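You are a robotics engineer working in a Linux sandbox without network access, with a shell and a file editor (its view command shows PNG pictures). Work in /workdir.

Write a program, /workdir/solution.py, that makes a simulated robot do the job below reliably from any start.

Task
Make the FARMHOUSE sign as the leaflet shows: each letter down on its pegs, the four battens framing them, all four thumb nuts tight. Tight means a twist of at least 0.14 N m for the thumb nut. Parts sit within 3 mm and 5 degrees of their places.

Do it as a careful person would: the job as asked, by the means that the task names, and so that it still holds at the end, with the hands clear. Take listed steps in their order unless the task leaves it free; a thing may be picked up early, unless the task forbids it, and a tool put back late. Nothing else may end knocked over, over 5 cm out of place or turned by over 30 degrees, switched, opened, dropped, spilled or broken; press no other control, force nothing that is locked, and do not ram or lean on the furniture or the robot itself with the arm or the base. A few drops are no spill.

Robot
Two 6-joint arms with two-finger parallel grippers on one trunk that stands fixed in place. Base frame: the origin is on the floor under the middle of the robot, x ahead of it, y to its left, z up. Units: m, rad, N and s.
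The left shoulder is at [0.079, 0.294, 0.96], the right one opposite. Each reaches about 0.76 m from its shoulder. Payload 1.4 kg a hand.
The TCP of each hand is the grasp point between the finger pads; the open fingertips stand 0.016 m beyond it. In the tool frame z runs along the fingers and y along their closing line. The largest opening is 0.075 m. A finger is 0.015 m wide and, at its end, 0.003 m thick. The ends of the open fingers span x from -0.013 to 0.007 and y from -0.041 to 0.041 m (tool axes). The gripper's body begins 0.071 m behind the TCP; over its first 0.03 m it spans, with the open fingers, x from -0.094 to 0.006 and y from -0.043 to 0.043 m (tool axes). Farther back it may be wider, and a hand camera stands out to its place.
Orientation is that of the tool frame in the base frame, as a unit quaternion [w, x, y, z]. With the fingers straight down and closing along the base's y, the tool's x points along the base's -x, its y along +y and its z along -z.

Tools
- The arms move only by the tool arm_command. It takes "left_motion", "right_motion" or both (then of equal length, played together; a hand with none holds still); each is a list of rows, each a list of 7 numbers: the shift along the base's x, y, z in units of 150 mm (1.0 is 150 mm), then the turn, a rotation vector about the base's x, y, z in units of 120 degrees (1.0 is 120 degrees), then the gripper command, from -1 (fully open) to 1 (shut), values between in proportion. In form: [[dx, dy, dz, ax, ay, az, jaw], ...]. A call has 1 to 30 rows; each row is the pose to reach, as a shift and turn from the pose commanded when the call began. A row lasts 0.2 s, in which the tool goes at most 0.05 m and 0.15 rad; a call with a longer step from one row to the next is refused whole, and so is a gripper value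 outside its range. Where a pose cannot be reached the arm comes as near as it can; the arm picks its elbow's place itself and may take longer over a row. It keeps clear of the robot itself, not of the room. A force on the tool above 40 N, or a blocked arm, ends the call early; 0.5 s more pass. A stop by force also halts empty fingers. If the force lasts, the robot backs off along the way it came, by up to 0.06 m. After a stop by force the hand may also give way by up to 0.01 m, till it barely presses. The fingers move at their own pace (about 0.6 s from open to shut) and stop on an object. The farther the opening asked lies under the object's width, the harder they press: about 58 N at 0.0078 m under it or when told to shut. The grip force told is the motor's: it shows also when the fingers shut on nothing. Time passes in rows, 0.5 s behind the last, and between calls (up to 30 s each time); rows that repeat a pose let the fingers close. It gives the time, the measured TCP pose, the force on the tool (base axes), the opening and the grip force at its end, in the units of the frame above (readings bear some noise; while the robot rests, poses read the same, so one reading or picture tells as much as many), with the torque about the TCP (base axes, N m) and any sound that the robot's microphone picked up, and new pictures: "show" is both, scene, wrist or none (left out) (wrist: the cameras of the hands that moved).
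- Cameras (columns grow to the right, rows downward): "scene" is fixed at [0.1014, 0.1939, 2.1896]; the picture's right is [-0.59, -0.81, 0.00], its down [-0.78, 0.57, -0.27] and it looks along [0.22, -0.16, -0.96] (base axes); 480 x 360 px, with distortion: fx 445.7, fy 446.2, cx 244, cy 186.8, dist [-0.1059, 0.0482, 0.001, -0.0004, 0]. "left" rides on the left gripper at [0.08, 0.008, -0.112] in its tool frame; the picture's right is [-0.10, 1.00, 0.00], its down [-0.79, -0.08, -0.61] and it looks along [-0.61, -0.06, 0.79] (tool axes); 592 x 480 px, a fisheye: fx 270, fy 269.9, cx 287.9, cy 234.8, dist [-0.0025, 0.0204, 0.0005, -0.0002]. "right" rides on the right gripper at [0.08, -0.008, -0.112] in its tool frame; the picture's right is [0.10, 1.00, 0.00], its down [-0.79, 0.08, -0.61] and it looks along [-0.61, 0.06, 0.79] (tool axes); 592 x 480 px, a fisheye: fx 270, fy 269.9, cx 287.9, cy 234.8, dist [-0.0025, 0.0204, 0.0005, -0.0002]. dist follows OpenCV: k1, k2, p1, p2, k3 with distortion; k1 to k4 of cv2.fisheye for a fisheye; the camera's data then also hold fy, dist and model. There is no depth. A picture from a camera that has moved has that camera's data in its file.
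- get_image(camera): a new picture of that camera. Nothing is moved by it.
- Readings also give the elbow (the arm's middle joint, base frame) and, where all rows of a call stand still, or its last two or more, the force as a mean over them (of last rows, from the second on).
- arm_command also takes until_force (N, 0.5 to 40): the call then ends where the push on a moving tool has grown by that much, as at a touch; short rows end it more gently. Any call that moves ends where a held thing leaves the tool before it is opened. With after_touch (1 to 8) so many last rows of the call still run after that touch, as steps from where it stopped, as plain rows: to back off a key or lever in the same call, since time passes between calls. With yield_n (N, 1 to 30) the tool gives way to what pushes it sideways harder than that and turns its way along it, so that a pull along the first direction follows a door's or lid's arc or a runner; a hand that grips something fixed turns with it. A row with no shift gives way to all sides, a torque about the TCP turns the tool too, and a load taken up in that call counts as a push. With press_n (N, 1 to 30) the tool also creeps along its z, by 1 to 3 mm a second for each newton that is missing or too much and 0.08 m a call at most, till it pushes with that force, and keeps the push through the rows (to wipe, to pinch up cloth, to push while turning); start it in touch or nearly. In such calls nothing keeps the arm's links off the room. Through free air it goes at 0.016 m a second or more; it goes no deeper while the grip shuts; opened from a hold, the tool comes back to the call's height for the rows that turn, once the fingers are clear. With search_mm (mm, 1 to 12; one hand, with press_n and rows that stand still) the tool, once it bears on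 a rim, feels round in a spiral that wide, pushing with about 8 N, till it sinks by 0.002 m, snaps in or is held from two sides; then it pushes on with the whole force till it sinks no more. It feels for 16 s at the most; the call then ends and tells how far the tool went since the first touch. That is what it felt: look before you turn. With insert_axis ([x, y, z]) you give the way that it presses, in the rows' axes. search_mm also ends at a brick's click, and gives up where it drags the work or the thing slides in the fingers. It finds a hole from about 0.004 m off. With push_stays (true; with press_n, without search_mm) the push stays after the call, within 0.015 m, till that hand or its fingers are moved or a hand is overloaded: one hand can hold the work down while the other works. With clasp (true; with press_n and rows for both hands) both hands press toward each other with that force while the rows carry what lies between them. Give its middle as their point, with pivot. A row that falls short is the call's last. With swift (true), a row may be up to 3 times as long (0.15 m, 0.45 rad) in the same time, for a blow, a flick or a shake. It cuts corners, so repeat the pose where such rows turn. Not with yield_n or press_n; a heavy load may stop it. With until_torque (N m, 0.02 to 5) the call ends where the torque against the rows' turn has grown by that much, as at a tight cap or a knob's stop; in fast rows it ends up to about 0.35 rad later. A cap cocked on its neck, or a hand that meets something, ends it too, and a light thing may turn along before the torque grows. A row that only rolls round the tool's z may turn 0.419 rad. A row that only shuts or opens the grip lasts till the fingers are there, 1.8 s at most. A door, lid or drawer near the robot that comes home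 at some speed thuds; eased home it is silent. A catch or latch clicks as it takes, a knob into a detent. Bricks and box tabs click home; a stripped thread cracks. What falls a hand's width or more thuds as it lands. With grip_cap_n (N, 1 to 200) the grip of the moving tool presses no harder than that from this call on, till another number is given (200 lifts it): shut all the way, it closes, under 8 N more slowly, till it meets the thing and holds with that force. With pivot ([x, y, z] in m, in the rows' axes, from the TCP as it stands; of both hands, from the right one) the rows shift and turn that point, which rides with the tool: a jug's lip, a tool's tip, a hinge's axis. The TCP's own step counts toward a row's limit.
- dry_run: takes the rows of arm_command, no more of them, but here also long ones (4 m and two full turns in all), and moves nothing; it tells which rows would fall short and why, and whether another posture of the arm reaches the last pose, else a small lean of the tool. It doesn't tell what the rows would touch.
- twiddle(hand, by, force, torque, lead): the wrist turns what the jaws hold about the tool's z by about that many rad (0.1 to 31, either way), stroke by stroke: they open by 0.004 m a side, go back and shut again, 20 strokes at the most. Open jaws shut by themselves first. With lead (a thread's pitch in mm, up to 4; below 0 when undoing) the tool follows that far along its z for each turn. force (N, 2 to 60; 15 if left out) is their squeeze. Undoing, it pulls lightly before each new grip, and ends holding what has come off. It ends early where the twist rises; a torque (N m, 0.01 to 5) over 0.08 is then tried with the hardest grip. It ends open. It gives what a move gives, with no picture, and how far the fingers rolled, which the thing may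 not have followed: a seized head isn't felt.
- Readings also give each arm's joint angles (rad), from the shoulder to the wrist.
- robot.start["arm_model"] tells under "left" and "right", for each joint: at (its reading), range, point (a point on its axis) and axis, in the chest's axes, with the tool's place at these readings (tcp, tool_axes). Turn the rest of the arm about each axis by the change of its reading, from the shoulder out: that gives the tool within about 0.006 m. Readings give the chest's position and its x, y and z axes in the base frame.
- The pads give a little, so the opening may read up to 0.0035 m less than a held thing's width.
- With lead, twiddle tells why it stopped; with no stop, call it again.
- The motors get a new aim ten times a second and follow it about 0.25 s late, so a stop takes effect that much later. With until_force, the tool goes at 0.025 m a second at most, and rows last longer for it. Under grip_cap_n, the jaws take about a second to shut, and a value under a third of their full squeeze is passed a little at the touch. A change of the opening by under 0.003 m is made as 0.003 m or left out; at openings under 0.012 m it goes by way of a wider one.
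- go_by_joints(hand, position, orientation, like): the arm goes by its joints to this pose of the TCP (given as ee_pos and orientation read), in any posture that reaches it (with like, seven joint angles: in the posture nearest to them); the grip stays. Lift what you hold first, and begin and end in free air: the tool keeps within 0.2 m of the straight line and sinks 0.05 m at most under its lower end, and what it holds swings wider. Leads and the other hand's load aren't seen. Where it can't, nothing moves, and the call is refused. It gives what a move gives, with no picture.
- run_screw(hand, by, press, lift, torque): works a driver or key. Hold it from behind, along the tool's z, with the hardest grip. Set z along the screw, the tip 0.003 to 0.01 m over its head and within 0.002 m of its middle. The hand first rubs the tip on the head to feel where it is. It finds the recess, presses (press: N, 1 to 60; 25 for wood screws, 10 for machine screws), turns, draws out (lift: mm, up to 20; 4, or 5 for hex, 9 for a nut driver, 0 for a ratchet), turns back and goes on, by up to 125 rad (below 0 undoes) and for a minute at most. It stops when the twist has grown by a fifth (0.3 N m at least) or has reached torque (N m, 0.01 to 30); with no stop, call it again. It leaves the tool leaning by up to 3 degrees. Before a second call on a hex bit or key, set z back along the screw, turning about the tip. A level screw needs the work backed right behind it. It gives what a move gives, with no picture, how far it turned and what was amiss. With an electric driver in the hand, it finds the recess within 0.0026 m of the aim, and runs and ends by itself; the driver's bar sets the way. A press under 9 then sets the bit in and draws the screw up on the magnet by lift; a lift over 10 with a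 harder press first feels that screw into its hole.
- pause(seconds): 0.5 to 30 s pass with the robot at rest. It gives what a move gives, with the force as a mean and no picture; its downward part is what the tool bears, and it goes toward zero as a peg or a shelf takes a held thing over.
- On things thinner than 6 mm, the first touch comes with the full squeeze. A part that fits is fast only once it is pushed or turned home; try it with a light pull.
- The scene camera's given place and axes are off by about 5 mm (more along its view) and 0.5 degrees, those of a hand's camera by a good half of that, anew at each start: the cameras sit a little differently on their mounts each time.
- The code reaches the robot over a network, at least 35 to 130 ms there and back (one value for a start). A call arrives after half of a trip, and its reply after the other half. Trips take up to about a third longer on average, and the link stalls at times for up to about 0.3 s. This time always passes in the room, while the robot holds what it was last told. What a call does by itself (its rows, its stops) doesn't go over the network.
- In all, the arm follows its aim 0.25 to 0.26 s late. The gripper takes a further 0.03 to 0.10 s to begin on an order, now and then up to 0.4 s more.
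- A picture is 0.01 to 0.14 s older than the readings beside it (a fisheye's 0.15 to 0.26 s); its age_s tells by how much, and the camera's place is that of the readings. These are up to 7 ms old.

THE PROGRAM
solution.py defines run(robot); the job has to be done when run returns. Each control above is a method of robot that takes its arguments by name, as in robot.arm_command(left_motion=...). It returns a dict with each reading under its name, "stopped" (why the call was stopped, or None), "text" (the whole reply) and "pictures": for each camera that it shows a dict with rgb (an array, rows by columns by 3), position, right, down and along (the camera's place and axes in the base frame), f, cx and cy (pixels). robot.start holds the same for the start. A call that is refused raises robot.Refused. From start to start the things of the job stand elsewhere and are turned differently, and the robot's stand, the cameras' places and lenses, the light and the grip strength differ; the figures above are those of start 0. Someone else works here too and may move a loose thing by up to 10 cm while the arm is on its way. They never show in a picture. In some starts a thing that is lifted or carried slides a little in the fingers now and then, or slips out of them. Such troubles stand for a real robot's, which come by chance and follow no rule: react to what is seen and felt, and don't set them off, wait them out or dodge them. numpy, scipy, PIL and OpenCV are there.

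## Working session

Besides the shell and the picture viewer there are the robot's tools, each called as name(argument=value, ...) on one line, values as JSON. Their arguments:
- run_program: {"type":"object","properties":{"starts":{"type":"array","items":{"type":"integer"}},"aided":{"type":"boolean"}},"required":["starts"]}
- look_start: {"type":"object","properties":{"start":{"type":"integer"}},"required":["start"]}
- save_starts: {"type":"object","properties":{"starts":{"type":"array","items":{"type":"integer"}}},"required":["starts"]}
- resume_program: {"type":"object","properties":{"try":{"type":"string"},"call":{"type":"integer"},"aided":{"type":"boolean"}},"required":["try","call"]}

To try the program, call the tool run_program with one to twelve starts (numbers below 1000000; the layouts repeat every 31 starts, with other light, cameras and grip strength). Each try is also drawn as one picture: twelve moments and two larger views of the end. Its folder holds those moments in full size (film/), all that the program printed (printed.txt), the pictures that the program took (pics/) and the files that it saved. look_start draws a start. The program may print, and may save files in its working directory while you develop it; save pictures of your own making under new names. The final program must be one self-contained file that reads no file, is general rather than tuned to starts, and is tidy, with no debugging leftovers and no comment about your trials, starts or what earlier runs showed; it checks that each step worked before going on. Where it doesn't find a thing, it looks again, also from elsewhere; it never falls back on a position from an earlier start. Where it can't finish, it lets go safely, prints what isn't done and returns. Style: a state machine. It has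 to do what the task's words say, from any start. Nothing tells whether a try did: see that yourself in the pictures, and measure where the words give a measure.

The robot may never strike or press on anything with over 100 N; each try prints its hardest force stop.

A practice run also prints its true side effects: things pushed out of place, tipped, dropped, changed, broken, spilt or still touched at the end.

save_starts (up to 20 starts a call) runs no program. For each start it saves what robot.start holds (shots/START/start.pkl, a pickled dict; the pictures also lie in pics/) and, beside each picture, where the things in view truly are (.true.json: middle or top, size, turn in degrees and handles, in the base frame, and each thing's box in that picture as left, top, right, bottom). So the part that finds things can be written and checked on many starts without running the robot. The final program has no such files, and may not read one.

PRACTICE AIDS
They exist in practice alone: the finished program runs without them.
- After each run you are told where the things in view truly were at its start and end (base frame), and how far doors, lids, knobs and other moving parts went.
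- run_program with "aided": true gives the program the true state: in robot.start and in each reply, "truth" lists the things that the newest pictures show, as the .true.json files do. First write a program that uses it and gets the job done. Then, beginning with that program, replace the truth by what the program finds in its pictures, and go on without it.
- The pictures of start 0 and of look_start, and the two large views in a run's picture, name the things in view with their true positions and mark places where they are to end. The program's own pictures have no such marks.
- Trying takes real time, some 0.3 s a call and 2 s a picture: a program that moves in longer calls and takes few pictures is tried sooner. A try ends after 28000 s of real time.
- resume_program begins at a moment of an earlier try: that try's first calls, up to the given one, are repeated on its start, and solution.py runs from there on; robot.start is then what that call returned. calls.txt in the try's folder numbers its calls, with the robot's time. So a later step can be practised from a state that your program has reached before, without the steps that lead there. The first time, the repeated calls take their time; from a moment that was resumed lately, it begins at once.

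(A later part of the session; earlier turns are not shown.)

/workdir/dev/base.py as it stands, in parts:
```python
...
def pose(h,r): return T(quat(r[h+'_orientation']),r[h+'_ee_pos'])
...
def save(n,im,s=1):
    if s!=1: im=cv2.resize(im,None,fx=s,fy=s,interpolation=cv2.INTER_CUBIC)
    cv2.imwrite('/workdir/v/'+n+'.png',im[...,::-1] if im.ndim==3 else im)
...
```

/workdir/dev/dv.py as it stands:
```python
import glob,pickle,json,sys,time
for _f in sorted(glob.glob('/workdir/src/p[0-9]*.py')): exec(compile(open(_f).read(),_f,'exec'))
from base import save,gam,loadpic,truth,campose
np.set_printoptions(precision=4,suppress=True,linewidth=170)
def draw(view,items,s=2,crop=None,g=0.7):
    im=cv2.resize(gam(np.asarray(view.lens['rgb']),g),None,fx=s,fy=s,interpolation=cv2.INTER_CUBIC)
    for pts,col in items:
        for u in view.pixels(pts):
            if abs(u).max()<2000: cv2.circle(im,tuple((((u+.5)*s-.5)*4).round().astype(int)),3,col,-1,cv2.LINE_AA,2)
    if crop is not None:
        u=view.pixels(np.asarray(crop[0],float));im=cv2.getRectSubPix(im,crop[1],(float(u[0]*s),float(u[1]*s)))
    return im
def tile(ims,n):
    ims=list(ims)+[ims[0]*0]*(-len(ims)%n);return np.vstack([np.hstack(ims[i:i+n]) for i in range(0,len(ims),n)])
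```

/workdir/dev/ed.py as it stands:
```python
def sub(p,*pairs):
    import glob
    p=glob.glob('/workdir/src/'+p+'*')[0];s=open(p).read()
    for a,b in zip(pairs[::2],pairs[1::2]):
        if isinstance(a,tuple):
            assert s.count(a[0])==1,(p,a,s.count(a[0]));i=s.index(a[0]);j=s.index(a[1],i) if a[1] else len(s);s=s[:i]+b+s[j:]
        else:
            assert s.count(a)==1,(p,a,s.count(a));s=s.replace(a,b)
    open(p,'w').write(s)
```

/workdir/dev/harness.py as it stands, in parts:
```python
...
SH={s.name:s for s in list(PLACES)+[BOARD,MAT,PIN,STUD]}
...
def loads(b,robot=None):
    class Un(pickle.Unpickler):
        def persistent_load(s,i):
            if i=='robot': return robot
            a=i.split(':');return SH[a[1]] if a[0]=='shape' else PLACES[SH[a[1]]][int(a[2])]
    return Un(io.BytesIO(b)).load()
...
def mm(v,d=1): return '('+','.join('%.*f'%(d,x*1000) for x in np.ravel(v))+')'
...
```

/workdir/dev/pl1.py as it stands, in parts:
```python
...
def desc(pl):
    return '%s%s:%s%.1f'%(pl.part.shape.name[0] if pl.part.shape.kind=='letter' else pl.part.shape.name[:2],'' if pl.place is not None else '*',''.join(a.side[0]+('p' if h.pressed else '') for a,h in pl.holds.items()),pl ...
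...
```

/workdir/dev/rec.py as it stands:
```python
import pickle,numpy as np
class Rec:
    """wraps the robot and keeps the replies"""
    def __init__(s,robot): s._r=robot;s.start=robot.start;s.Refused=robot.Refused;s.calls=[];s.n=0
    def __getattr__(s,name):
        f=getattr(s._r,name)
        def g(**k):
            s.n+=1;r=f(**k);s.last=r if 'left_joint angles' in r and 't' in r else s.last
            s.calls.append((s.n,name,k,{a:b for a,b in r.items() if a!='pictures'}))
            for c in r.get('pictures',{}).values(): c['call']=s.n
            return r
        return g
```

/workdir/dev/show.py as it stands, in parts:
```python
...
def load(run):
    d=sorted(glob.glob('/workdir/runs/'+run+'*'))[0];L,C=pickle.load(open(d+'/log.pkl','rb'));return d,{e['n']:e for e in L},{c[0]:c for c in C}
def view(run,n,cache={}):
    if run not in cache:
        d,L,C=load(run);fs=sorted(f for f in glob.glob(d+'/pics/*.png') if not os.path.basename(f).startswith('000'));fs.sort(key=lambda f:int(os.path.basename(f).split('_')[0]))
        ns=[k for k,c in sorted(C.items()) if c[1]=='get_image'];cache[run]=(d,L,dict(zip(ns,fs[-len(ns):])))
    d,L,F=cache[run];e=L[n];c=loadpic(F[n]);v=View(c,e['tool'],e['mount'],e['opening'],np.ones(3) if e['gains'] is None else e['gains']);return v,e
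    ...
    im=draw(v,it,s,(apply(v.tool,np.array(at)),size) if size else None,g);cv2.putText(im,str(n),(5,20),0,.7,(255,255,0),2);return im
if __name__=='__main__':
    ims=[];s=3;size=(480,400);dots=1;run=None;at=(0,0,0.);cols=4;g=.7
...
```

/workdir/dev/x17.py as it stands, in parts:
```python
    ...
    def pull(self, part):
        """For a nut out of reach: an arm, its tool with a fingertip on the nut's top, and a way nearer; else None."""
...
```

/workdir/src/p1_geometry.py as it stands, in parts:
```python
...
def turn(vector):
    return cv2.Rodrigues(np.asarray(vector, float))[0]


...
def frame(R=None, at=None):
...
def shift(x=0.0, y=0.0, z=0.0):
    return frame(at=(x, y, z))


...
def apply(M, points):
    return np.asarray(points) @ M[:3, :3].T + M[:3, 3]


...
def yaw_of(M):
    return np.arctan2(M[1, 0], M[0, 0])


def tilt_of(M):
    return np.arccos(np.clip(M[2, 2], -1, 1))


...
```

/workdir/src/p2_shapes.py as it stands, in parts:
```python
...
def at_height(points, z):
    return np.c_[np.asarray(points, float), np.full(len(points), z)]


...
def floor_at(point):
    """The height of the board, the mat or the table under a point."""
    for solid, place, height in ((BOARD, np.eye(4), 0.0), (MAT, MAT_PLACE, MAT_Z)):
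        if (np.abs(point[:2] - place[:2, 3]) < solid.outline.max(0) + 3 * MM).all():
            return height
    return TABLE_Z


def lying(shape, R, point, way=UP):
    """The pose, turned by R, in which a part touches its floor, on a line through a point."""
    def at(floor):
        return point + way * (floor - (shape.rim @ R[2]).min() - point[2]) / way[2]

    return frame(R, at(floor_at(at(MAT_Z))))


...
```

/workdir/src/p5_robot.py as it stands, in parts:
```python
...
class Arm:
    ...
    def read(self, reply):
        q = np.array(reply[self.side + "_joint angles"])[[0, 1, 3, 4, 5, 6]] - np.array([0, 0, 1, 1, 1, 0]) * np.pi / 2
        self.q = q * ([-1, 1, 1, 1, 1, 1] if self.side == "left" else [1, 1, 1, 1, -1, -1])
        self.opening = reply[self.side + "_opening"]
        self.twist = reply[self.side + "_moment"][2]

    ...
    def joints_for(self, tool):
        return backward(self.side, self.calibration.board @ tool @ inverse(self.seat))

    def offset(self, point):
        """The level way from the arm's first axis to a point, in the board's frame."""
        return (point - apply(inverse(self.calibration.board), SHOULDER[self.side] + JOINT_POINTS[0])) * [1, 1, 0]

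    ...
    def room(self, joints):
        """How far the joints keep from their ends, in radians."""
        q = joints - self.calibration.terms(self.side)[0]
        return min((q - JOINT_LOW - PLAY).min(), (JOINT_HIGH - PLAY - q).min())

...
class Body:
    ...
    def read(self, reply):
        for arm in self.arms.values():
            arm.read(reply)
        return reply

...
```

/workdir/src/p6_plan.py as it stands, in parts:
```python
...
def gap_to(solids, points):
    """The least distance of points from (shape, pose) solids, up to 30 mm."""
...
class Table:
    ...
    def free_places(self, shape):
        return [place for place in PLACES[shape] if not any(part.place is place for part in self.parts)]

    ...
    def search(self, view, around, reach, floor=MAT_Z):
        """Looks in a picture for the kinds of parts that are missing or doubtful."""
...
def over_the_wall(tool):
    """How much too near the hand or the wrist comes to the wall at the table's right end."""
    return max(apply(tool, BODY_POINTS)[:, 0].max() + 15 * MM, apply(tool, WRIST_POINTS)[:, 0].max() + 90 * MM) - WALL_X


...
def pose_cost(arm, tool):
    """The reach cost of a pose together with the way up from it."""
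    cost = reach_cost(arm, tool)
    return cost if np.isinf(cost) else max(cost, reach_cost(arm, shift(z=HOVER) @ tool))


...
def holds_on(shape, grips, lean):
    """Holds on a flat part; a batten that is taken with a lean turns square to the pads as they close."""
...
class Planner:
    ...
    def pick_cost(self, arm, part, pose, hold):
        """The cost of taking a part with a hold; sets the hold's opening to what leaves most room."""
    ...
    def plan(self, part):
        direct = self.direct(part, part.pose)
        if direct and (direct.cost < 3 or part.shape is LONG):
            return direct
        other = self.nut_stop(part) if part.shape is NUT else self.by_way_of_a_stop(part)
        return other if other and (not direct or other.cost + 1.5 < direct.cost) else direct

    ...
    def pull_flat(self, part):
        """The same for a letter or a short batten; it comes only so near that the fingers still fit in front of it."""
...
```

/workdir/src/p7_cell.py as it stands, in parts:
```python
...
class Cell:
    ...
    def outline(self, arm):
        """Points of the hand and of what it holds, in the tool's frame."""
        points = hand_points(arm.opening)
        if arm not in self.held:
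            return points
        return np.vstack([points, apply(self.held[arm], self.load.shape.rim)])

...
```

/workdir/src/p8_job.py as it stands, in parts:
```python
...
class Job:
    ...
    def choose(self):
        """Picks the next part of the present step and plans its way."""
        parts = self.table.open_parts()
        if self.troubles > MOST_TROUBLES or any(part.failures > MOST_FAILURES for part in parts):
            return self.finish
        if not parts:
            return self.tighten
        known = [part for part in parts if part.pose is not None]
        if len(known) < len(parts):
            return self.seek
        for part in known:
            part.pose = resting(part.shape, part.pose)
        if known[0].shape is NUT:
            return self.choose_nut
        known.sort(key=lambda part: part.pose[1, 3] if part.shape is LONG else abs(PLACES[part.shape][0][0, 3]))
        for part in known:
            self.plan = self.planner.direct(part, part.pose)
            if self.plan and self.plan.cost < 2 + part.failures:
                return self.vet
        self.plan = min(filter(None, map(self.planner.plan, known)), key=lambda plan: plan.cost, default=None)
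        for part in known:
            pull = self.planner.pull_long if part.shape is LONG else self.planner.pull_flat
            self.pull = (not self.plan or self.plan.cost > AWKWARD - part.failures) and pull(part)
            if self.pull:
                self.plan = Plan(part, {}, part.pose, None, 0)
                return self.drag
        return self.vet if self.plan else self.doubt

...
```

View /workdir/v/o.png

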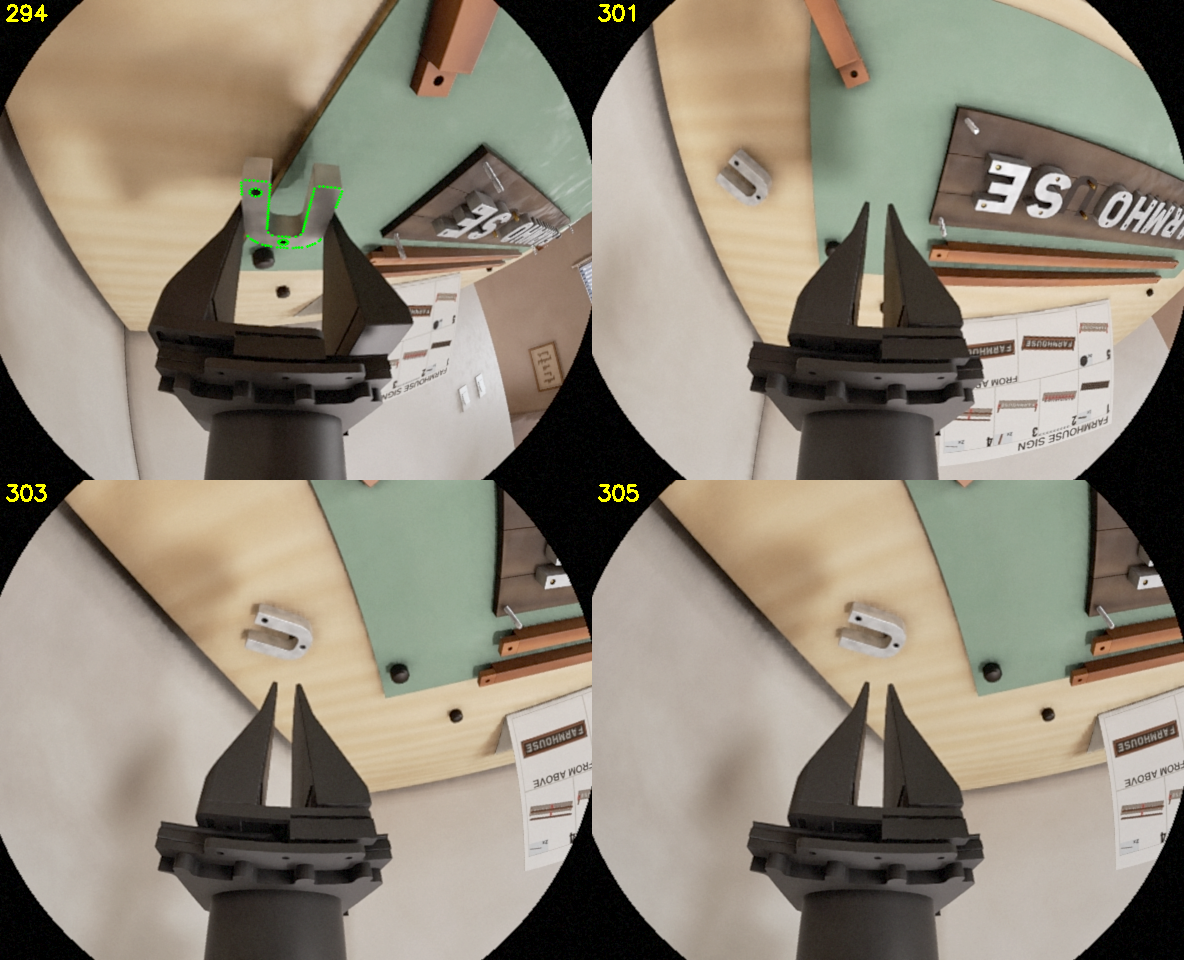

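```bash
cd /workdir/dev; cat > pl9.py <<'E'
from show import *
from harness import loads
from pl1 import desc
CK=pickle.load(open('/workdir/runs/033_start98/ck.pkl','rb'));j=loads(CK[303][3]);P=j.planner
p=[p for p in j.table.parts if p.shape.name=='U'][0]
v,e=view('033_start98',303);j.table.search(v,np.array([.51,.028,0]),.1);print(mm(p.pose[:3,3]),yaw_of(p.pose)/DEG,tilt_of(p.pose)/DEG)
arm=j.cell.arms[1];print(arm.side)
for h in holds_on(p.shape,p.shape.grips,0):
    t=p.pose@h.coming
    print(round(np.arctan2(-t[1,0],-t[0,0])/DEG),round(np.arcsin(t[2,0])/-DEG),'wall',mm(over_the_wall(t)),'room %.2f'%arm.room(arm.joints_for(t)),arm.joints_for(t).round(2),'%.2f %.2f'%(pose_cost(arm,t),P.pick_cost(arm,p,p.pose,h)))
pl=P.plan(p);print(pl and desc(pl))
E
python3 pl9.py; cat ../src/p5*.py | head -220
```

```text
(510.3,28.3,-10.0) -137.12872750857574 4.517745487845102e-06
right
133 10 wall (19.4) room -0.00 [-0.32  1.35 -1.02 -0.41  0.15  1.1 ] inf inf
133 10 wall (19.4) room -0.01 [-0.32  1.34 -1.02 -0.4   0.15  1.1 ] inf inf
133 0 wall (4.6) room -0.32 [-0.27  1.51 -1.33 -0.18 -0.    1.05] inf inf
133 0 wall (4.6) room -0.32 [-0.27  1.51 -1.33 -0.18 -0.    1.05] inf inf
133 20 wall (31.7) room 0.30 [-0.37  1.19 -0.71 -0.63  0.31  1.13] inf inf
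133 20 wall (31.7) room 0.30 [-0.37  1.19 -0.71 -0.62  0.31  1.13] inf inf
133 30 wall (59.4) room 0.48 [-0.43  1.12 -0.53 -0.79  0.48  1.16] inf inf
133 30 wall (59.4) room 0.48 [-0.43  1.11 -0.53 -0.78  0.48  1.16] inf inf
133 40 wall (86.7) room 0.61 [-0.48  1.08 -0.41 -0.92  0.66  1.18] inf inf
133 40 wall (86.7) room 0.61 [-0.48  1.07 -0.41 -0.91  0.66  1.18] inf inf
133 -12 wall (-12.2) room -0.32 [-0.21  1.54 -1.33 -0.09 -0.18  0.99] inf inf
133 -12 wall (-12.2) room -0.32 [-0.21  1.53 -1.33 -0.09 -0.18  0.99] inf inf
-47 10 wall (13.7) room -0.02 [-0.37  1.35 -1.04 -0.25 -0.16 -2.  ] inf inf
-47 10 wall (13.7) room -0.03 [-0.37  1.35 -1.04 -0.24 -0.16 -2.  ] inf inf
-47 0 wall (30.2) room 0.10 [-0.42  1.21 -0.73 -0.49  0.   -1.94] inf inf
-47 0 wall (30.2) room 0.10 [-0.42  1.21 -0.73 -0.48  0.   -1.94] inf inf
-47 20 wall (2.8) room -0.32 [-0.31  1.5  -1.33 -0.01 -0.31 -2.07] inf inf
-47 20 wall (2.8) room -0.32 [-0.31  1.5  -1.33  0.   -0.31 -2.07] inf inf
-47 30 wall (-9.4) room -0.32 [-0.26  1.52 -1.33  0.1  -0.44 -2.16] inf inf
-47 30 wall (-9.4) room -0.32 [-0.26  1.51 -1.33  0.1  -0.44 -2.16] inf inf
-47 40 wall (-22.6) room -0.32 [-0.22  1.55 -1.33  0.21 -0.57 -2.27] inf inf
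-47 40 wall (-22.6) room -0.32 [-0.22  1.54 -1.33  0.22 -0.57 -2.27] inf inf
-47 -12 wall (64.9) room 0.16 [-0.49  1.14 -0.54 -0.67  0.2  -1.88] inf inf
-47 -12 wall (64.9) room 0.16 [-0.49  1.14 -0.54 -0.66  0.2  -1.88] inf inf
None
# ---------------------------------------------------------------- where the arms truly are

PLAY = np.array([6, 29, 15, 21, 18, 14]) * 1e-3
SAG = np.array([0, 5, 3, -1, 0, 0]) * 1e-3
BACKLASH = np.array([3.2, 2, 0.5, 3, 3.4, 3.2]) * 1e-3
FLEX = np.array([0, 45, 0, 94, 88, 0]) * 1e-3
STIFFNESS = np.array([80, 80, 80, 10, 10, 10.0])
MODEL_DOUBT = np.diag(np.square([0.8 * MM] * 3 + [0.003] * 3))
FULL_OPENING = 0.075


class Calibration:
    """A Kalman filter over the board's pose and, for each arm, the errors of its readings.

    An arm has six numbers each for joint offsets, the tool's seat, backlash and flex.
    """

    def __init__(self):
        arm = np.r_[np.zeros(12), BACKLASH, FLEX]
        doubt = np.r_[[0.02] * 3, [0.06] * 3, [1.5 * MM] * 3, [0.006] * 3, [0.001] * 6, [0.02] * 6]
        self.state = np.r_[0.45, 0, 0.748, -np.pi / 2, arm, arm]
        self.covariance = np.diag(np.square(np.r_[0.2, 0.2, 0.01, 0.3, doubt, doubt]))

    @staticmethod
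    def place(side):
        start = 4 + 24 * SIDES.index(side)
        return slice(start, start + 24)

    @property
    def board(self):
        return flat(*self.state[:4])

    @staticmethod
    def weight_levers(side, q):
        M, J = forward(side, q, True)
        centre = M[:3, :3] @ [-0.044, 0, -0.1]
        return -(J[:3] + np.cross(J[3:].T, centre).T)[2]

    def terms(self, side):
        return self.state[self.place(side)].reshape(4, 6)

    def true_joints(self, side, q, way):
        offsets, _, backlash, flex = self.terms(side)
        return q + offsets - backlash * way + flex * self.weight_levers(side, q + offsets)

    def read_joints(self, side, q, way):
        offsets, _, backlash, flex = self.terms(side)
        return q - offsets + backlash * way - flex * self.weight_levers(side, q)

    def predict(self, side, q, way):
        """The tool's pose, and how its pose against the board changes with the state."""
        true = self.true_joints(side, q, way)
        M, J = forward(side, true, True)
        M = M @ small(self.terms(side)[1])
        to_tool = np.kron(np.eye(2), M[:3, :3].T)
        J = to_tool @ J
        H = np.zeros((6, len(self.state)))
        H[:3, :3] = -M[:3, :3].T
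        H[:, 3] = -to_tool @ np.r_[np.cross(UP, M[:3, 3] - self.state[:3]), UP]
        H[:, self.place(side)] = np.c_[J, np.eye(6), -J * way, J * self.weight_levers(side, true)]
        return M, H

    def doubt(self, side, q, way):
        H = self.predict(side, q, way)[1]
        return H @ self.covariance @ H.T + MODEL_DOUBT

    def loosen_board(self, amount):
        self.covariance[[0, 1, 3], [0, 1, 3]] += np.square([amount, amount, amount / 0.3])

    def update(self, side, q, way, on_board, information):
        """Takes in the tool's pose as it was seen in the board's frame."""
        noise = np.linalg.inv(information + np.eye(6)) + MODEL_DOUBT
        before = self.state.copy()
        for _ in range(3):
            M, H = self.predict(side, q, way)
            surprise = six(inverse(M) @ self.board @ on_board) + H @ (self.state - before)
            gain = self.covariance @ H.T @ np.linalg.inv(H @ self.covariance @ H.T + noise)
            self.state = before + gain @ surprise
        self.covariance -= gain @ H @ self.covariance
        self.covariance = (self.covariance + self.covariance.T) / 2
        drifting = np.arange(6) + self.place(side).start
        self.covariance[drifting, drifting] += 0.0002 ** 2
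        self.loosen_board(0.05 * MM)


class Arm:
    """One arm. Friction holds each joint back by its play, so commands lead the joint by as much."""

    def __init__(self, side, calibration, reply):
        self.side, self.calibration = side, calibration
        self.outward = -1 if side == "left" else 1
        self.mount, self.gains = None, None
        self.play = {1: PLAY - SAG, -1: PLAY + SAG}
        self.read(reply)
        self.command = self.q.copy()
        self.jaw = -1.0
        self.in_step = False
        self.refused = []

    def read(self, reply):
        q = np.array(reply[self.side + "_joint angles"])[[0, 1, 3, 4, 5, 6]] - np.array([0, 0, 1, 1, 1, 0]) * np.pi / 2
        self.q = q * ([-1, 1, 1, 1, 1, 1] if self.side == "left" else [1, 1, 1, 1, -1, -1])
        self.opening = reply[self.side + "_opening"]
        self.twist = reply[self.side + "_moment"][2]

    @property
    def way(self):
        return np.tanh(2 * (self.command - self.q) / PLAY)

    @property
    def joints(self):
        return self.calibration.true_joints(self.side, self.q, self.way)

    @property
    def seat(self):
        return small(self.calibration.terms(self.side)[1])

    @property
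    def tool(self):
        return self.tool_at(self.joints)

    def tool_at(self, joints):
        """The tool's pose in the board's frame."""
        return inverse(self.calibration.board) @ forward(self.side, joints) @ self.seat

    def joints_for(self, tool):
        return backward(self.side, self.calibration.board @ tool @ inverse(self.seat))

    def offset(self, point):
        """The level way from the arm's first axis to a point, in the board's frame."""
        return (point - apply(inverse(self.calibration.board), SHOULDER[self.side] + JOINT_POINTS[0])) * [1, 1, 0]

    def within_reach(self, tool):
        """The pose, drawn toward the shoulder as far as the elbow needs."""
        for _ in range(20):
            if self.joints_for(tool)[2] > JOINT_LOW[2] - 0.05:
                break
            tool = shift(*(-2 * MM * unit(self.offset(tool[:3, 3])))) @ tool
        return tool

    def room(self, joints):
        """How far the joints keep from their ends, in radians."""
        q = joints - self.calibration.terms(self.side)[0]
        return min((q - JOINT_LOW - PLAY).min(), (JOINT_HIGH - PLAY - q).min())

    def plays(self, joints):
        """The leads that move the joints up and down; the shoulder's grow with the arm's reach."""
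        load = np.array([1, 1 - 0.36 * joints[2], 1, 1, 1, 1])
        return self.play[1] * load, -self.play[-1] * load

    @property
    def slack(self):
        """The command under which the arm neither moves nor pushes."""
        return self.q + np.mean(self.plays(self.q), 0)

    def commands_for(self, path, push=None, bearing=None):
        """Commands that take the true joints along a path; push is a force to add at its end, bearing one all along."""
        aim, command, commands = self.joints, self.command.copy(), []
        travel = np.abs(path - aim).max(0)
        up, down = self.plays(aim)
        present = np.clip(self.command - self.q, 1.4 * down, 1.4 * up) * (travel < 0.02)
        resting = (travel <= 0.001) & ((np.arange(6) == 2) | (push is not None))
        command = np.where(resting, self.slack, command)
        self.last_way = np.zeros(6)
        for joints in path:
            way = np.sign(joints - aim) * (np.abs(joints - aim) > 0.001)
            up, down = self.plays(joints)
            lead = np.where(way > 0, np.maximum(up, present), np.minimum(down, present))
            command = np.where(way != 0, self.calibration.read_joints(self.side, joints, way) + lead, command)
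            aim = np.where(way != 0, joints, aim)
            self.last_way = np.where(way != 0, way, self.last_way)
            commands.append(command)
        if push is not None:
            commands += [command + share * self.strain(np.r_[push, 0, 0, 0]) for share in (0.33, 0.67, 1)]
        if bearing is not None:
            strain = self.strain(np.r_[bearing, 0, 0, 0])
            commands = [self.command + share * strain for share in (0.33, 0.67, 1, 1)] + list(commands + strain)
        return list(np.clip(commands, JOINT_LOW - [0, 0, 0.15, 0, 0, 0], JOINT_HIGH))

    def strain(self, wrench):
        """What a force and a torque at the tool, in the board's axes, add to the joints' commands."""
        return self.rates(self.tool[:3, 3]).T @ wrench / STIFFNESS

    def rates(self, point):
        """How a point that rides with the tool shifts and turns for each joint, in the board's axes."""
        M, J = forward(self.side, self.joints, True)
        board = self.calibration.board
        lever = apply(board, point) - M[:3, 3]
        return np.kron(np.eye(2), board[:3, :3].T) @ np.r_[J[:3] + np.cross(J[3:].T, lever).T, J[3:]]

    def line(self, start, goal, step=0.012):
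        """The true joint angles along a straight move of the tool."""
        size = max(norm(goal[:3, 3] - start[:3, 3]), 0.3 * norm(six(inverse(start) @ goal)[3:]))
        return [self.joints_for(between(start, goal, share)) for share in np.linspace(0, 1, int(size / step) + 2)[1:]]

    def learn_play(self, before):
        for way, lead in zip((1, -1), self.plays(self.q)):
            sure = (self.last_way == way) & (way * (self.q - before) > 0.004)
            ratio = np.clip((self.command - self.q) / lead, 0.4, 1.6)
            self.play[way] = np.where(sure, self.play[way] * (0.9 + 0.1 * ratio), self.play[way])


class Trouble(Exception):
    """A step did not work."""


class Body:
    """The robot: moves the arms along paths of true joint angles and takes pictures."""

    def __init__(self, robot):
        self.robot = robot
        self.calibration = Calibration()
        self.arms = {side: Arm(side, self.calibration, robot.start) for side in SIDES}

    def read(self, reply):
        for arm in self.arms.values():
            arm.read(reply)
        return reply

    def take_command(self, arm):
```

```bash
cd /workdir/dev; cat >> pl9.py <<'E'
print(P.pull_flat(p),norm(arm.offset(p.pose[:3,3])),arm.offset(p.pose[:3,3]))
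E
python3 pl9.py | tail -1; sed -n 220,347p ../src/p5*.py; grep -n "WRIST_POINTS\|WALL" x*.py | head -20
```

```text
None 0.5290932185499748 [ 0.1942  0.4922 -0.    ]
    def take_command(self, arm):
        """Rows count from the commanded pose, which only a move by joints states outright."""
        M = forward(arm.side, np.clip(arm.q, JOINT_LOW, JOINT_HIGH))
        for rise in (0.01, 0.04):
            goal = shift(z=rise) @ M
            try:
                self.robot.go_by_joints(hand=arm.side, position=goal[:3, 3].tolist(), orientation=quaternion(goal[:3, :3]))
            except self.robot.Refused:
                continue
            arm.command, arm.in_step = backward(arm.side, goal), True
            break
        self.read(self.robot.pause(seconds=0.5))

    @staticmethod
    def rows(arm, commands, jaw):
        origin = forward(arm.side, arm.command)
        poses = [forward(arm.side, command) for command in commands]
        return [[*((M[:3, 3] - origin[:3, 3]) / 0.15).tolist(),
                 *(turn_vector(M[:3, :3] @ origin[:3, :3].T) / (120 * DEG)).tolist(), float(jaw)] for M in poses]

    def send(self, commands, **options):
        """Plays equally long lists of joint commands, by arm."""
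        steps = {arm: [arm.command] for arm in commands}
        for index in range(len(next(iter(commands.values())))):
            size = 0
            for arm, own in commands.items():
                A, B = forward(arm.side, steps[arm][-1]), forward(arm.side, own[index])
                size = max(size, norm(B[:3, 3] - A[:3, 3]) / 0.045, norm(six(inverse(A) @ B)[3:]) / 0.135)
            for arm, own in commands.items():
                steps[arm] += list(np.linspace(steps[arm][-1], own[index], int(size) + 2)[1:])
        for first in range(1, len(next(iter(steps.values()))), 22):
            batch = {arm: own[first:first + 22] for arm, own in steps.items()}
            self.play({arm: self.rows(arm, own, arm.jaw) for arm, own in batch.items()},
                      {arm: own[-1] for arm, own in batch.items()}, **options)

    def play(self, rows, ends, **options):
        """Plays rows, by arm, that end at the given joint commands. A stop resets the commands of both arms."""
        reply = self.read(self.robot.arm_command(**{arm.side + "_motion": own for arm, own in rows.items()}, **options))
        if reply["stopped"] or "short" in reply["text"]:
            for arm in self.arms.values():
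                arm.command, arm.in_step = arm.q.copy(), False
            raise Trouble("the move ended early: " + (reply["stopped"] or "out of reach"))
        for arm, end in ends.items():
            arm.command = end

    def follow(self, paths, push=None, bearing=None, free=True):
        """Takes arms along paths of true joint angles, together, and lets them come to rest."""
        for arm, path in paths.items():
            if path[-1][2] < ELBOW_STRAIGHT + 0.01:
                raise Trouble("the way is out of reach")
            if not arm.in_step:
                self.take_command(arm)
        before = {arm: arm.q for arm in paths}
        commands = {arm: arm.commands_for(path, push, bearing) for arm, path in paths.items()}
        length = max(map(len, commands.values())) + 2
        self.send({arm: own + own[-1:] * (length - len(own)) for arm, own in commands.items()})
        if free and push is None and bearing is None:
            for arm in paths:
                arm.learn_play(before[arm])

    def move(self, goals, step=0.012, **options):
        """Moves tools, by arm, straight to their poses."""
        starts = {arm: arm.tool for arm in goals}
        goals = {arm: arm.within_reach(goal) for arm, goal in goals.items()}
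        size = max(max(norm(goals[arm][:3, 3] - M[:3, 3]), 0.3 * norm(six(inverse(M) @ goals[arm])[3:]))
                   for arm, M in starts.items())
        shares = np.linspace(0, 1, int(size / step) + 2)[1:]
        self.follow({arm: [arm.joints_for(between(M, goals[arm], share)) for share in shares]
                     for arm, M in starts.items()}, **options)

    def settle(self, goals, tolerance):
        """Moves tools to their poses, again where the readings show them off."""
        for _ in range(3):
            self.move(goals, 0.007)
            goals = {arm: goal for arm, goal in goals.items() if norm(arm.tool[:3, 3] - goal[:3, 3]) > tolerance}
            if not goals:
                break

    def stir(self, arms, force, twist=0.0):
        """Lets tools that bear on something push once round sideways, and twist to and fro."""
        wrenches = [np.r_[force * np.cos(angle), force * np.sin(angle), 0, 0, 0, twist * np.sin(2 * angle + force)]
                    for angle in np.arange(0, 391, 30) * DEG] + [np.zeros(6)]
        self.send({arm: [arm.command + arm.strain(wrench) for wrench in wrenches] for arm in arms})

    def stroke(self, arm, path, opening, squeeze):
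        """Opens the fingers, swings along a path of true joint angles, grips and swings back."""
        commands = arm.commands_for(np.array(path + path[-2::-1]))
        out, back = commands[:len(path)], commands[len(path):]
        rows = (self.rows(arm, [arm.command] + out + out[-1:], 1 - 2 * opening / FULL_OPENING)
                + self.rows(arm, out[-1:] + back + back[-1:], 1.0))
        arm.jaw = 1.0
        self.play({arm: rows}, {arm: back[-1]}, swift=True, grip_cap_n=squeeze)

    def allows(self, arm, tool):
        """Whether the robot would go to a pose without meeting itself; notes a pose that it would not."""
        joints = arm.joints_for(tool)
        commands = np.linspace(arm.command, self.calibration.read_joints(arm.side, joints, 0), 6)[1:]
        reply = self.robot.dry_run(**{arm.side + "_motion": self.rows(arm, commands, arm.jaw)})
        short = "5" in reply.get(arm.side + " hand would fall short", "").split("(")[0]
        if short:
            arm.refused.append(joints)
        return not short

    def relax(self, arms):
        """Takes the push out of arms, so that they stay where they are when the fingers let go."""
        self.send({arm: [arm.slack] * 2 for arm in arms})

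    def jaws(self, openings, squeeze=200):
        for arm, opening in openings.items():
            arm.jaw = float(np.clip(1 - 2 * opening / FULL_OPENING, -1, 1))
        self.send({arm: [arm.command] * 3 for arm in openings}, grip_cap_n=squeeze)

    def look(self, arm):
        picture = self.robot.get_image(camera=arm.side)["pictures"][arm.side]
        if arm.mount is None:
            self.find_fingers(arm, picture)
        return View(picture, arm.tool, arm.mount, arm.opening, np.ones(3) if arm.gains is None else arm.gains)

    @staticmethod
    def find_fingers(arm, picture):
        """Takes the camera's place on the hand from the outline of the fingers."""
        mount = nominal_mount(arm.side)
        view = View(picture, np.eye(4), mount, arm.opening, np.ones(3))
        prior = np.diag(1 / np.square([5 * MM] * 3 + [1e-5] * 3))
        fit = view.align(finger_edges(arm.opening), inverse(mount), prior, (14, 8, 4, 2, 2))
        arm.mount = inverse(fit.pose) if fit.share > 0.6 else mount


x16.py:2:sub('p6','LEAFLET_X, LEAFLET_Y = 0.29, 0.2\n','LEAFLET_X, LEAFLET_Y, WALL_X = 0.29, 0.2, 0.6\n',
x16.py:9:WRIST_POINTS = np.array([(-44, 0, -166), (-44, 0, -240)]) * MM
x16.py:14:    return max(apply(tool, BODY_POINTS)[:, 0].max() + 15 * MM, apply(tool, WRIST_POINTS)[:, 0].max() + 90 * MM) - WALL_X
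```

```bash
cd /workdir/dev; cat > cv1.py <<'E'
from show import *
from harness import loads
from multiprocessing import Pool
import matplotlib; matplotlib.use('Agg')
E
python3 -c "import matplotlib" ; cat > cv1.py <<'E'
from show import *
from harness import loads
P={}
for d in sorted(glob.glob('/workdir/runs/0[23]*')):
    try: CK=pickle.load(open(d+'/ck.pkl','rb'))
    except Exception: continue
    s=int(d.split('start')[-1].split('_')[0])%31
    ks=[k for k in sorted(CK) if CK[k][2] in('vet','approach')]
    if not ks or CK[min(CK)][2]!='wake': continue
    try: j=loads(CK[ks[0]][3])
    except Exception as e: continue
    P[s]=(j.cell.calibration.state[:4].copy(),[(p.shape.name,p.pose) for p in j.table.parts if p.pose is not None])
pickle.dump(P,open('/tmp/lay.pkl','wb'));print(len(P))
for s in sorted(P): print(s,P[s][0])
im=np.full((800,1400,3),255,np.uint8);px=lambda p:np.int32(np.c_[700+p[:,0]*1000,500-p[:,1]*1000])
for sh,pose in((BOARD,np.eye(4)),(MAT,MAT_PLACE)): cv2.polylines(im,[px(apply(pose,at_height(sh.outline,0)))],True,(0,0,0))
for s in P:
    for n,p in P[s][1]:
        sh=SH[n];cv2.polylines(im,[px(apply(p,at_height(sh.outline,0)))],True,{'letter':(0,0,255),'nut':(0,0,0),'short batten':(255,0,0),'long batten':(255,160,0)}[sh.kind])
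save('o',im)
E
python3 cv1.py
```

```text
27
0 [ 0.4201 -0.0913  0.7493 -1.589 ]
1 [ 0.4667 -0.1408  0.7471 -1.5878]
2 [ 0.4152 -0.0802  0.7496 -1.5585]
3 [ 0.4714 -0.0351  0.7507 -1.5765]
4 [ 0.4073 -0.09    0.7522 -1.5876]
5 [ 0.5146  0.0308  0.7505 -1.5382]
6 [ 0.4598 -0.0737  0.7479 -1.5512]
7 [ 0.4064 -0.0323  0.7493 -1.5667]
8 [ 0.4674 -0.1207  0.7485 -1.5409]
9 [ 0.521  -0.0324  0.7481 -1.5714]
10 [ 0.361  -0.152   0.7501 -1.6429]
12 [ 0.4533 -0.0807  0.751  -1.5708]
13 [ 0.4721 -0.1905  0.7466 -1.5839]
14 [ 0.4194 -0.029   0.7488 -1.5659]
15 [ 0.4166 -0.0254  0.7487 -1.5505]
16 [ 0.4598 -0.087   0.7501 -1.5742]
17 [ 0.4663 -0.0436  0.7506 -1.5888]
18 [ 0.4137 -0.0375  0.7519 -1.5832]
19 [ 0.41   -0.0746  0.75   -1.5422]
20 [ 0.4707 -0.0677  0.7511 -1.5304]
21 [ 0.4071 -0.0261  0.7502 -1.5548]
23 [ 0.5136  0.0176  0.7506 -1.5637]
24 [ 0.4561 -0.0272  0.7527 -1.5474]
25 [ 0.4712  0.0282  0.7504 -1.5393]
26 [ 0.4205 -0.1313  0.7501 -1.5727]
27 [ 0.4578 -0.0857  0.7507 -1.5795]
29 [ 0.4591 -0.0436  0.749  -1.5903]Traceback (most recent call last):
  File "<string>", line 1, in <module>
    import matplotlib
ModuleNotFoundError: No module named 'matplotlib'
```

View /workdir/v/o.png

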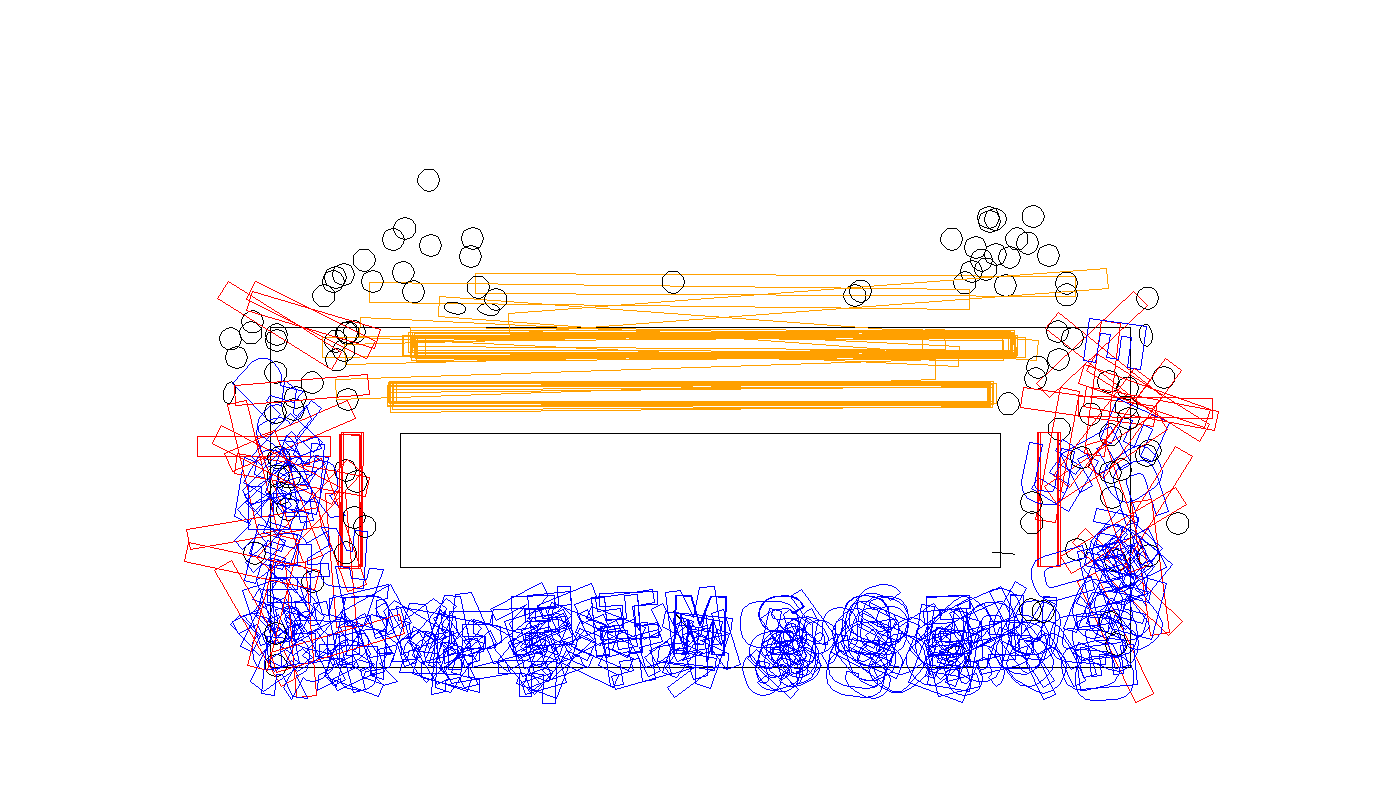

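```bash
cd /workdir/dev; cat > cv2.py <<'E'
from show import *
from harness import loads
from multiprocessing import Pool
LAY=pickle.load(open('/tmp/lay.pkl','rb'))
CK=pickle.load(open('/workdir/runs/033_start98/ck.pkl','rb'));B=CK[303][3]
def case(i):
    rng=np.random.default_rng(i)
    while 1:
        s=rng.choice(list(LAY));name,pose=LAY[s][1][rng.integers(len(LAY[s][1]))];sh=SH[name]
        if sh.kind not in KINDS or abs(pose[0,3])<.3: continue
        a=rng.uniform(0,7);d=rng.uniform(.04,.1);at=pose[:3,3]+d*np.array([np.cos(a),np.sin(a),0])
        p=lying(sh,turn(UP*rng.uniform(0,7)),at)
        if at[1]<-.18 or gap_to([BOARD_SOLID],apply(p,sh.rim)*[1,1,0]+[0,0,-.005])<.005 or apply(p,sh.rim)[:,0].max()>.59: continue
        return s,sh,p
def one(i):
    s,sh,pose=case(i);j=loads(B);j.cell.calibration.state[:4]=LAY[s][0];j.planner.tried=[]
    for p in j.table.parts:
        done=STEPS.index(p.shape.kind)<STEPS.index(sh.kind) or (sh.kind=='letter' and p.shape.kind=='letter' and p.shape is not sh)
        p.place=None;p.pose=None;p.failures=0
    for p in j.table.parts:
        if STEPS.index(p.shape.kind)<STEPS.index(sh.kind) or (sh.kind=='letter' and p.shape.kind=='letter' and p.shape is not sh): p.place=p.pose=j.table.free_places(p.shape)[0]
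    same=[p for p in j.table.parts if p.shape is sh];part=same[0];part.pose=pose
    for p in same[1:]:
        p.place=p.pose=max(j.table.free_places(sh),key=lambda q:norm(q[:2,3]-pose[:2,3]))
    log=[]
    for k in range(7):
        part.inspected=True;keep=part.pose;st=j.choose()
        if st.__name__=='choose_nut': st=st()
        n=st.__name__
        if n=='vet': log.append('%s%.1f'%('stop' if j.plan.place is None else 'direct',j.plan.cost));break
        if n=='drag': log.append('drag'+mm(j.pull[1][:2],0));part.pose=lying(sh,keep[:3,:3],keep[:3,3]+.85*j.pull[1]);part.failures+=1
        else: log.append('-');part.pose=keep;part.failures+=3*(n=='doubt')
    return i,s,sh.name,pose,log
if __name__=='__main__':
    KINDS=sys.argv[1].split(',');R=Pool(2).map(one,range(int(sys.argv[2])),1);bad=0
    for i,s,n,p,log in R:
        b=log[-1][0] not in 'sd' or log[-1][:4]=='drag';bad+=b
        if b or len(log)>1: print('BAD' if b else '   ',i,s,n,mm(p[:2,3],0),round(yaw_of(p)/DEG),*log)
    print(bad,len(R))
E
time python3 cv2.py "letter,short batten" 200
```

```text
Traceback (most recent call last):
  File "/workdir/dev/cv2.py", line 1, in <module>
    from show import *
  File "/workdir/dev/show.py", line 1, in <module>
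    from dv import *
  File "/workdir/dev/dv.py", line 2, in <module>
    for _f in sorted(glob.glob('/workdir/src/p[0-9]*.py')): exec(compile(open(_f).read(),_f,'exec'))
                                                            ~~~~^^^^^^^^^^^^^^^^^^^^^^^^^^^^^^^^^^^^
  File "/workdir/src/p1_geometry.py", line 7, in <module>
    import cv2
  File "/workdir/dev/cv2.py", line 2, in <module>
    from harness import loads
  File "/workdir/dev/harness.py", line 14, in <module>
    SH={s.name:s for s in list(PLACES)+[BOARD,MAT,PIN,STUD]}
                               ^^^^^^
NameError: name 'PLACES' is not defined

real	0m0.108s
user	0m0.124s
sys	0m0.021s
```

```bash
cd /workdir/dev; mv cv2.py cov2.py; mv cv1.py cov1.py; rm -f __pycache__/cv2*; time timeout 550 python3 cov2.py "letter,short batten" 200
```

```text
BAD 3 26 A (-436,105) -127 - - - - - - -
BAD 40 8 E (360,209) -67 - - - - - - -
BAD 47 3 E (438,39) -42 - - - - - - -
    50 23 R (-362,182) -128 drag(0,-76) stop1.3
BAD 66 23 A (-434,-173) -19 - - - - - - -
    67 5 U (516,65) 90 drag(0,-76) stop1.0
    77 23 short batten (440,162) 128 drag(0,-76) direct3.8
BAD 78 0 U (290,-172) 130 - - - - - - -
BAD 103 4 A (-445,-24) -79 - - - - - - -
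BAD 123 7 R (-253,-179) 111 - - - - - - -
BAD 144 4 A (-433,-56) 119 - - - - - - -
BAD 150 4 O (441,-58) -29 - - - - - - -
BAD 151 8 E (348,204) -83 - - - - - - -
BAD 174 12 U (449,-92) 29 - - - - - - -
11 200
real	0m10.986s
user	0m21.041s
sys	0m0.129s
```

```bash
cd /workdir/dev; python3 - <<'E'
s=open('cov2.py').read()
s=s.replace("def case(i):",'''from scipy.optimize import linprog
def settle(sh,pose):
    if sh is NUT: return lying(sh,np.eye(3),pose[:3,3])
    R=turn(UP*yaw_of(pose));pts=sh.rim[:,:2]@R[:2,:2].T;w=pts+pose[:2,3]
    fl=np.where((abs(w-MAT_PLACE[:2,3])<MAT.outline.max(0)).all(1),MAT_Z,TABLE_Z)
    z,a,b=linprog([1,0,0],-np.c_[np.ones(len(pts)),pts],-fl,bounds=[(None,None)]*3).x
    R=turn([np.arctan(b),-np.arctan(a),0])@R
    return frame(R,np.r_[pose[:2,3],z]+R[:,2]*sh.height/2)
def case(i):''')
s=s.replace("p=lying(sh,turn(UP*rng.uniform(0,7)),at)","p=settle(sh,frame(turn(UP*rng.uniform(0,7)),at))")
s=s.replace("part.pose=lying(sh,keep[:3,:3],keep[:3,3]+.85*j.pull[1])","part.pose=settle(sh,shift(*(.85*j.pull[1]))@keep)")
s=s.replace("or abs(pose[0,3])<.3: continue",": continue")
s=s.replace("round(yaw_of(p)/DEG),*log","round(yaw_of(p)/DEG),'t%.0f'%(tilt_of(p)/DEG),'bx%.2f'%LAY[s][0][0],*log")
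open('cov2.py','w').write(s)
E
time timeout 550 python3 cov2.py "letter,short batten" 1500
```

```text
    77 23 short batten (442,164) 128 t22 bx0.51 drag(0,-20) direct5.8
BAD 133 10 M (80,-173) -130 t11 bx0.36 - - - - - - -
BAD 134 10 E (181,-180) 122 t10 bx0.36 - - - - - - -
BAD 151 8 E (348,204) -83 t0 bx0.47 - - - - - - -
BAD 250 10 M (-5,-171) 91 t15 bx0.36 - - - - - - -
BAD 352 5 U (517,-5) 22 t0 bx0.51 - - - - - - -
    534 8 E (461,159) 25 t0 bx0.47 drag(0,-76) direct1.1
BAD 822 8 E (378,238) -121 t0 bx0.47 drag(0,-12) - - - - - -
BAD 923 8 E (402,249) 18 t0 bx0.47 drag(0,-20) - - - - - -
BAD 1178 24 U (457,-118) 5 t0 bx0.46 - - - - - - -
    1280 8 E (475,202) -6 t0 bx0.47 drag(0,-76) direct2.3
BAD 1282 10 M (-34,-169) -179 t14 bx0.36 - - - - - - -
BAD 1366 8 E (428,223) 102 t0 bx0.47 - - - - - - -
BAD 1368 8 E (422,218) -137 t0 bx0.47 - - - - - - -
    1407 23 short batten (530,147) 139 t0 bx0.51 drag(0,-76) drag(0,-76) direct3.5
11 1500
real	1m15.127s
user	2m27.310s
sys	0m0.227s
```

```bash
cd /workdir/dev; cat > x37.py <<'E'
from ed import sub
sub('p6', '''        if norm(way) < 10 * MM or norm(arm.offset(centre)) < FAR:
''', '''        if norm(way) < 10 * MM or (norm(arm.offset(centre)) < FAR and floor_at(centre) == MAT_Z):
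''')
E
python3 x37.py; time timeout 280 python3 cov2.py "letter,short batten" 1500 | grep -v "^    .* 8 E"; time timeout 280 python3 cov2.py "nut" 150
```

```text
    77 23 short batten (442,164) 128 t22 bx0.51 drag(0,-20) direct5.8
BAD 133 10 M (80,-173) -130 t11 bx0.36 - - - - - - -
BAD 134 10 E (181,-180) 122 t10 bx0.36 - - - - - - -
BAD 151 8 E (348,204) -83 t0 bx0.47 - - - - - - -
BAD 250 10 M (-5,-171) 91 t15 bx0.36 - - - - - - -
    352 5 U (517,-5) 22 t0 bx0.51 drag(0,-76) stop0.6
BAD 822 8 E (378,238) -121 t0 bx0.47 drag(0,-12) - - - - - -
BAD 923 8 E (402,249) 18 t0 bx0.47 drag(0,-20) - - - - - -
    1178 24 U (457,-118) 5 t0 bx0.46 drag(0,-76) direct0.1
BAD 1282 10 M (-34,-169) -179 t14 bx0.36 - - - - - - -
BAD 1366 8 E (428,223) 102 t0 bx0.47 - - - - - - -
BAD 1368 8 E (422,218) -137 t0 bx0.47 - - - - - - -
    1407 23 short batten (530,147) 139 t0 bx0.51 drag(0,-76) drag(0,-76) direct3.5
9 1500
BAD 0 14 thumb nut (435,79) 0 t0 bx0.42 - - - - - - -
BAD 1 9 thumb nut (-255,343) 0 t0 bx0.52 - - - - - - -
    7 27 thumb nut (8,178) 0 t0 bx0.46 drag(30,15) stop4.9
    8 25 thumb nut (-340,277) 0 t0 bx0.47 drag(0,-75) stop1.0
    9 15 thumb nut (301,353) 0 t0 bx0.42 drag(0,-75) stop1.7
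BAD 10 9 thumb nut (-296,350) 0 t0 bx0.52 - - - - - - -
    20 23 thumb nut (-218,195) 0 t0 bx0.51 drag(-75,-1) stop2.9
    23 23 thumb nut (314,267) 0 t0 bx0.51 drag(0,-74) stop2.4
    41 23 thumb nut (-198,224) 0 t0 bx0.51 drag(-73,-19) drag(-60,-15) stop1.9
BAD 44 5 thumb nut (-318,308) 0 t0 bx0.51 - - - - - - -
    47 5 thumb nut (-389,266) 0 t0 bx0.51 drag(28,-69) stop2.0
    61 12 thumb nut (-196,317) 0 t0 bx0.45 drag(-60,-45) drag(-53,-53) stop1.1
BAD 88 23 thumb nut (273,303) 0 t0 bx0.51 - - - - - - -
    102 25 thumb nut (327,288) 0 t0 bx0.47 drag(0,-75) stop1.6
    103 13 thumb nut (340,268) 0 t0 bx0.47 drag(-28,-70) stop3.4
    126 5 thumb nut (-268,270) 0 t0 bx0.51 drag(-46,-59) stop3.6
    127 29 thumb nut (-373,279) 0 t0 bx0.46 drag(0,-75) stop1.0
    128 2 thumb nut (-311,178) 0 t0 bx0.42 drag(0,15) stop0.9
    136 5 thumb nut (239,219) 0 t0 bx0.51 drag(72,-21) stop3.3
    137 24 thumb nut (287,304) 0 t0 bx0.46 drag(24,-71) stop1.6
    141 9 thumb nut (-256,261) 0 t0 bx0.52 drag(-49,-56) drag(-30,-20) stop2.5
    142 23 thumb nut (-168,188) 0 t0 bx0.51 drag(-75,3) drag(-75,2) stop2.8
    145 2 thumb nut (358,337) 0 t0 bx0.42 drag(-24,-71) stop1.6
    148 24 thumb nut (-160,177) 0 t0 bx0.46 drag(-74,13) stop4.0
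5 150
real	1m25.144s
user	2m43.174s
sys	0m0.425s

real	2m51.838s
user	5m40.110s
sys	0m0.091s
```

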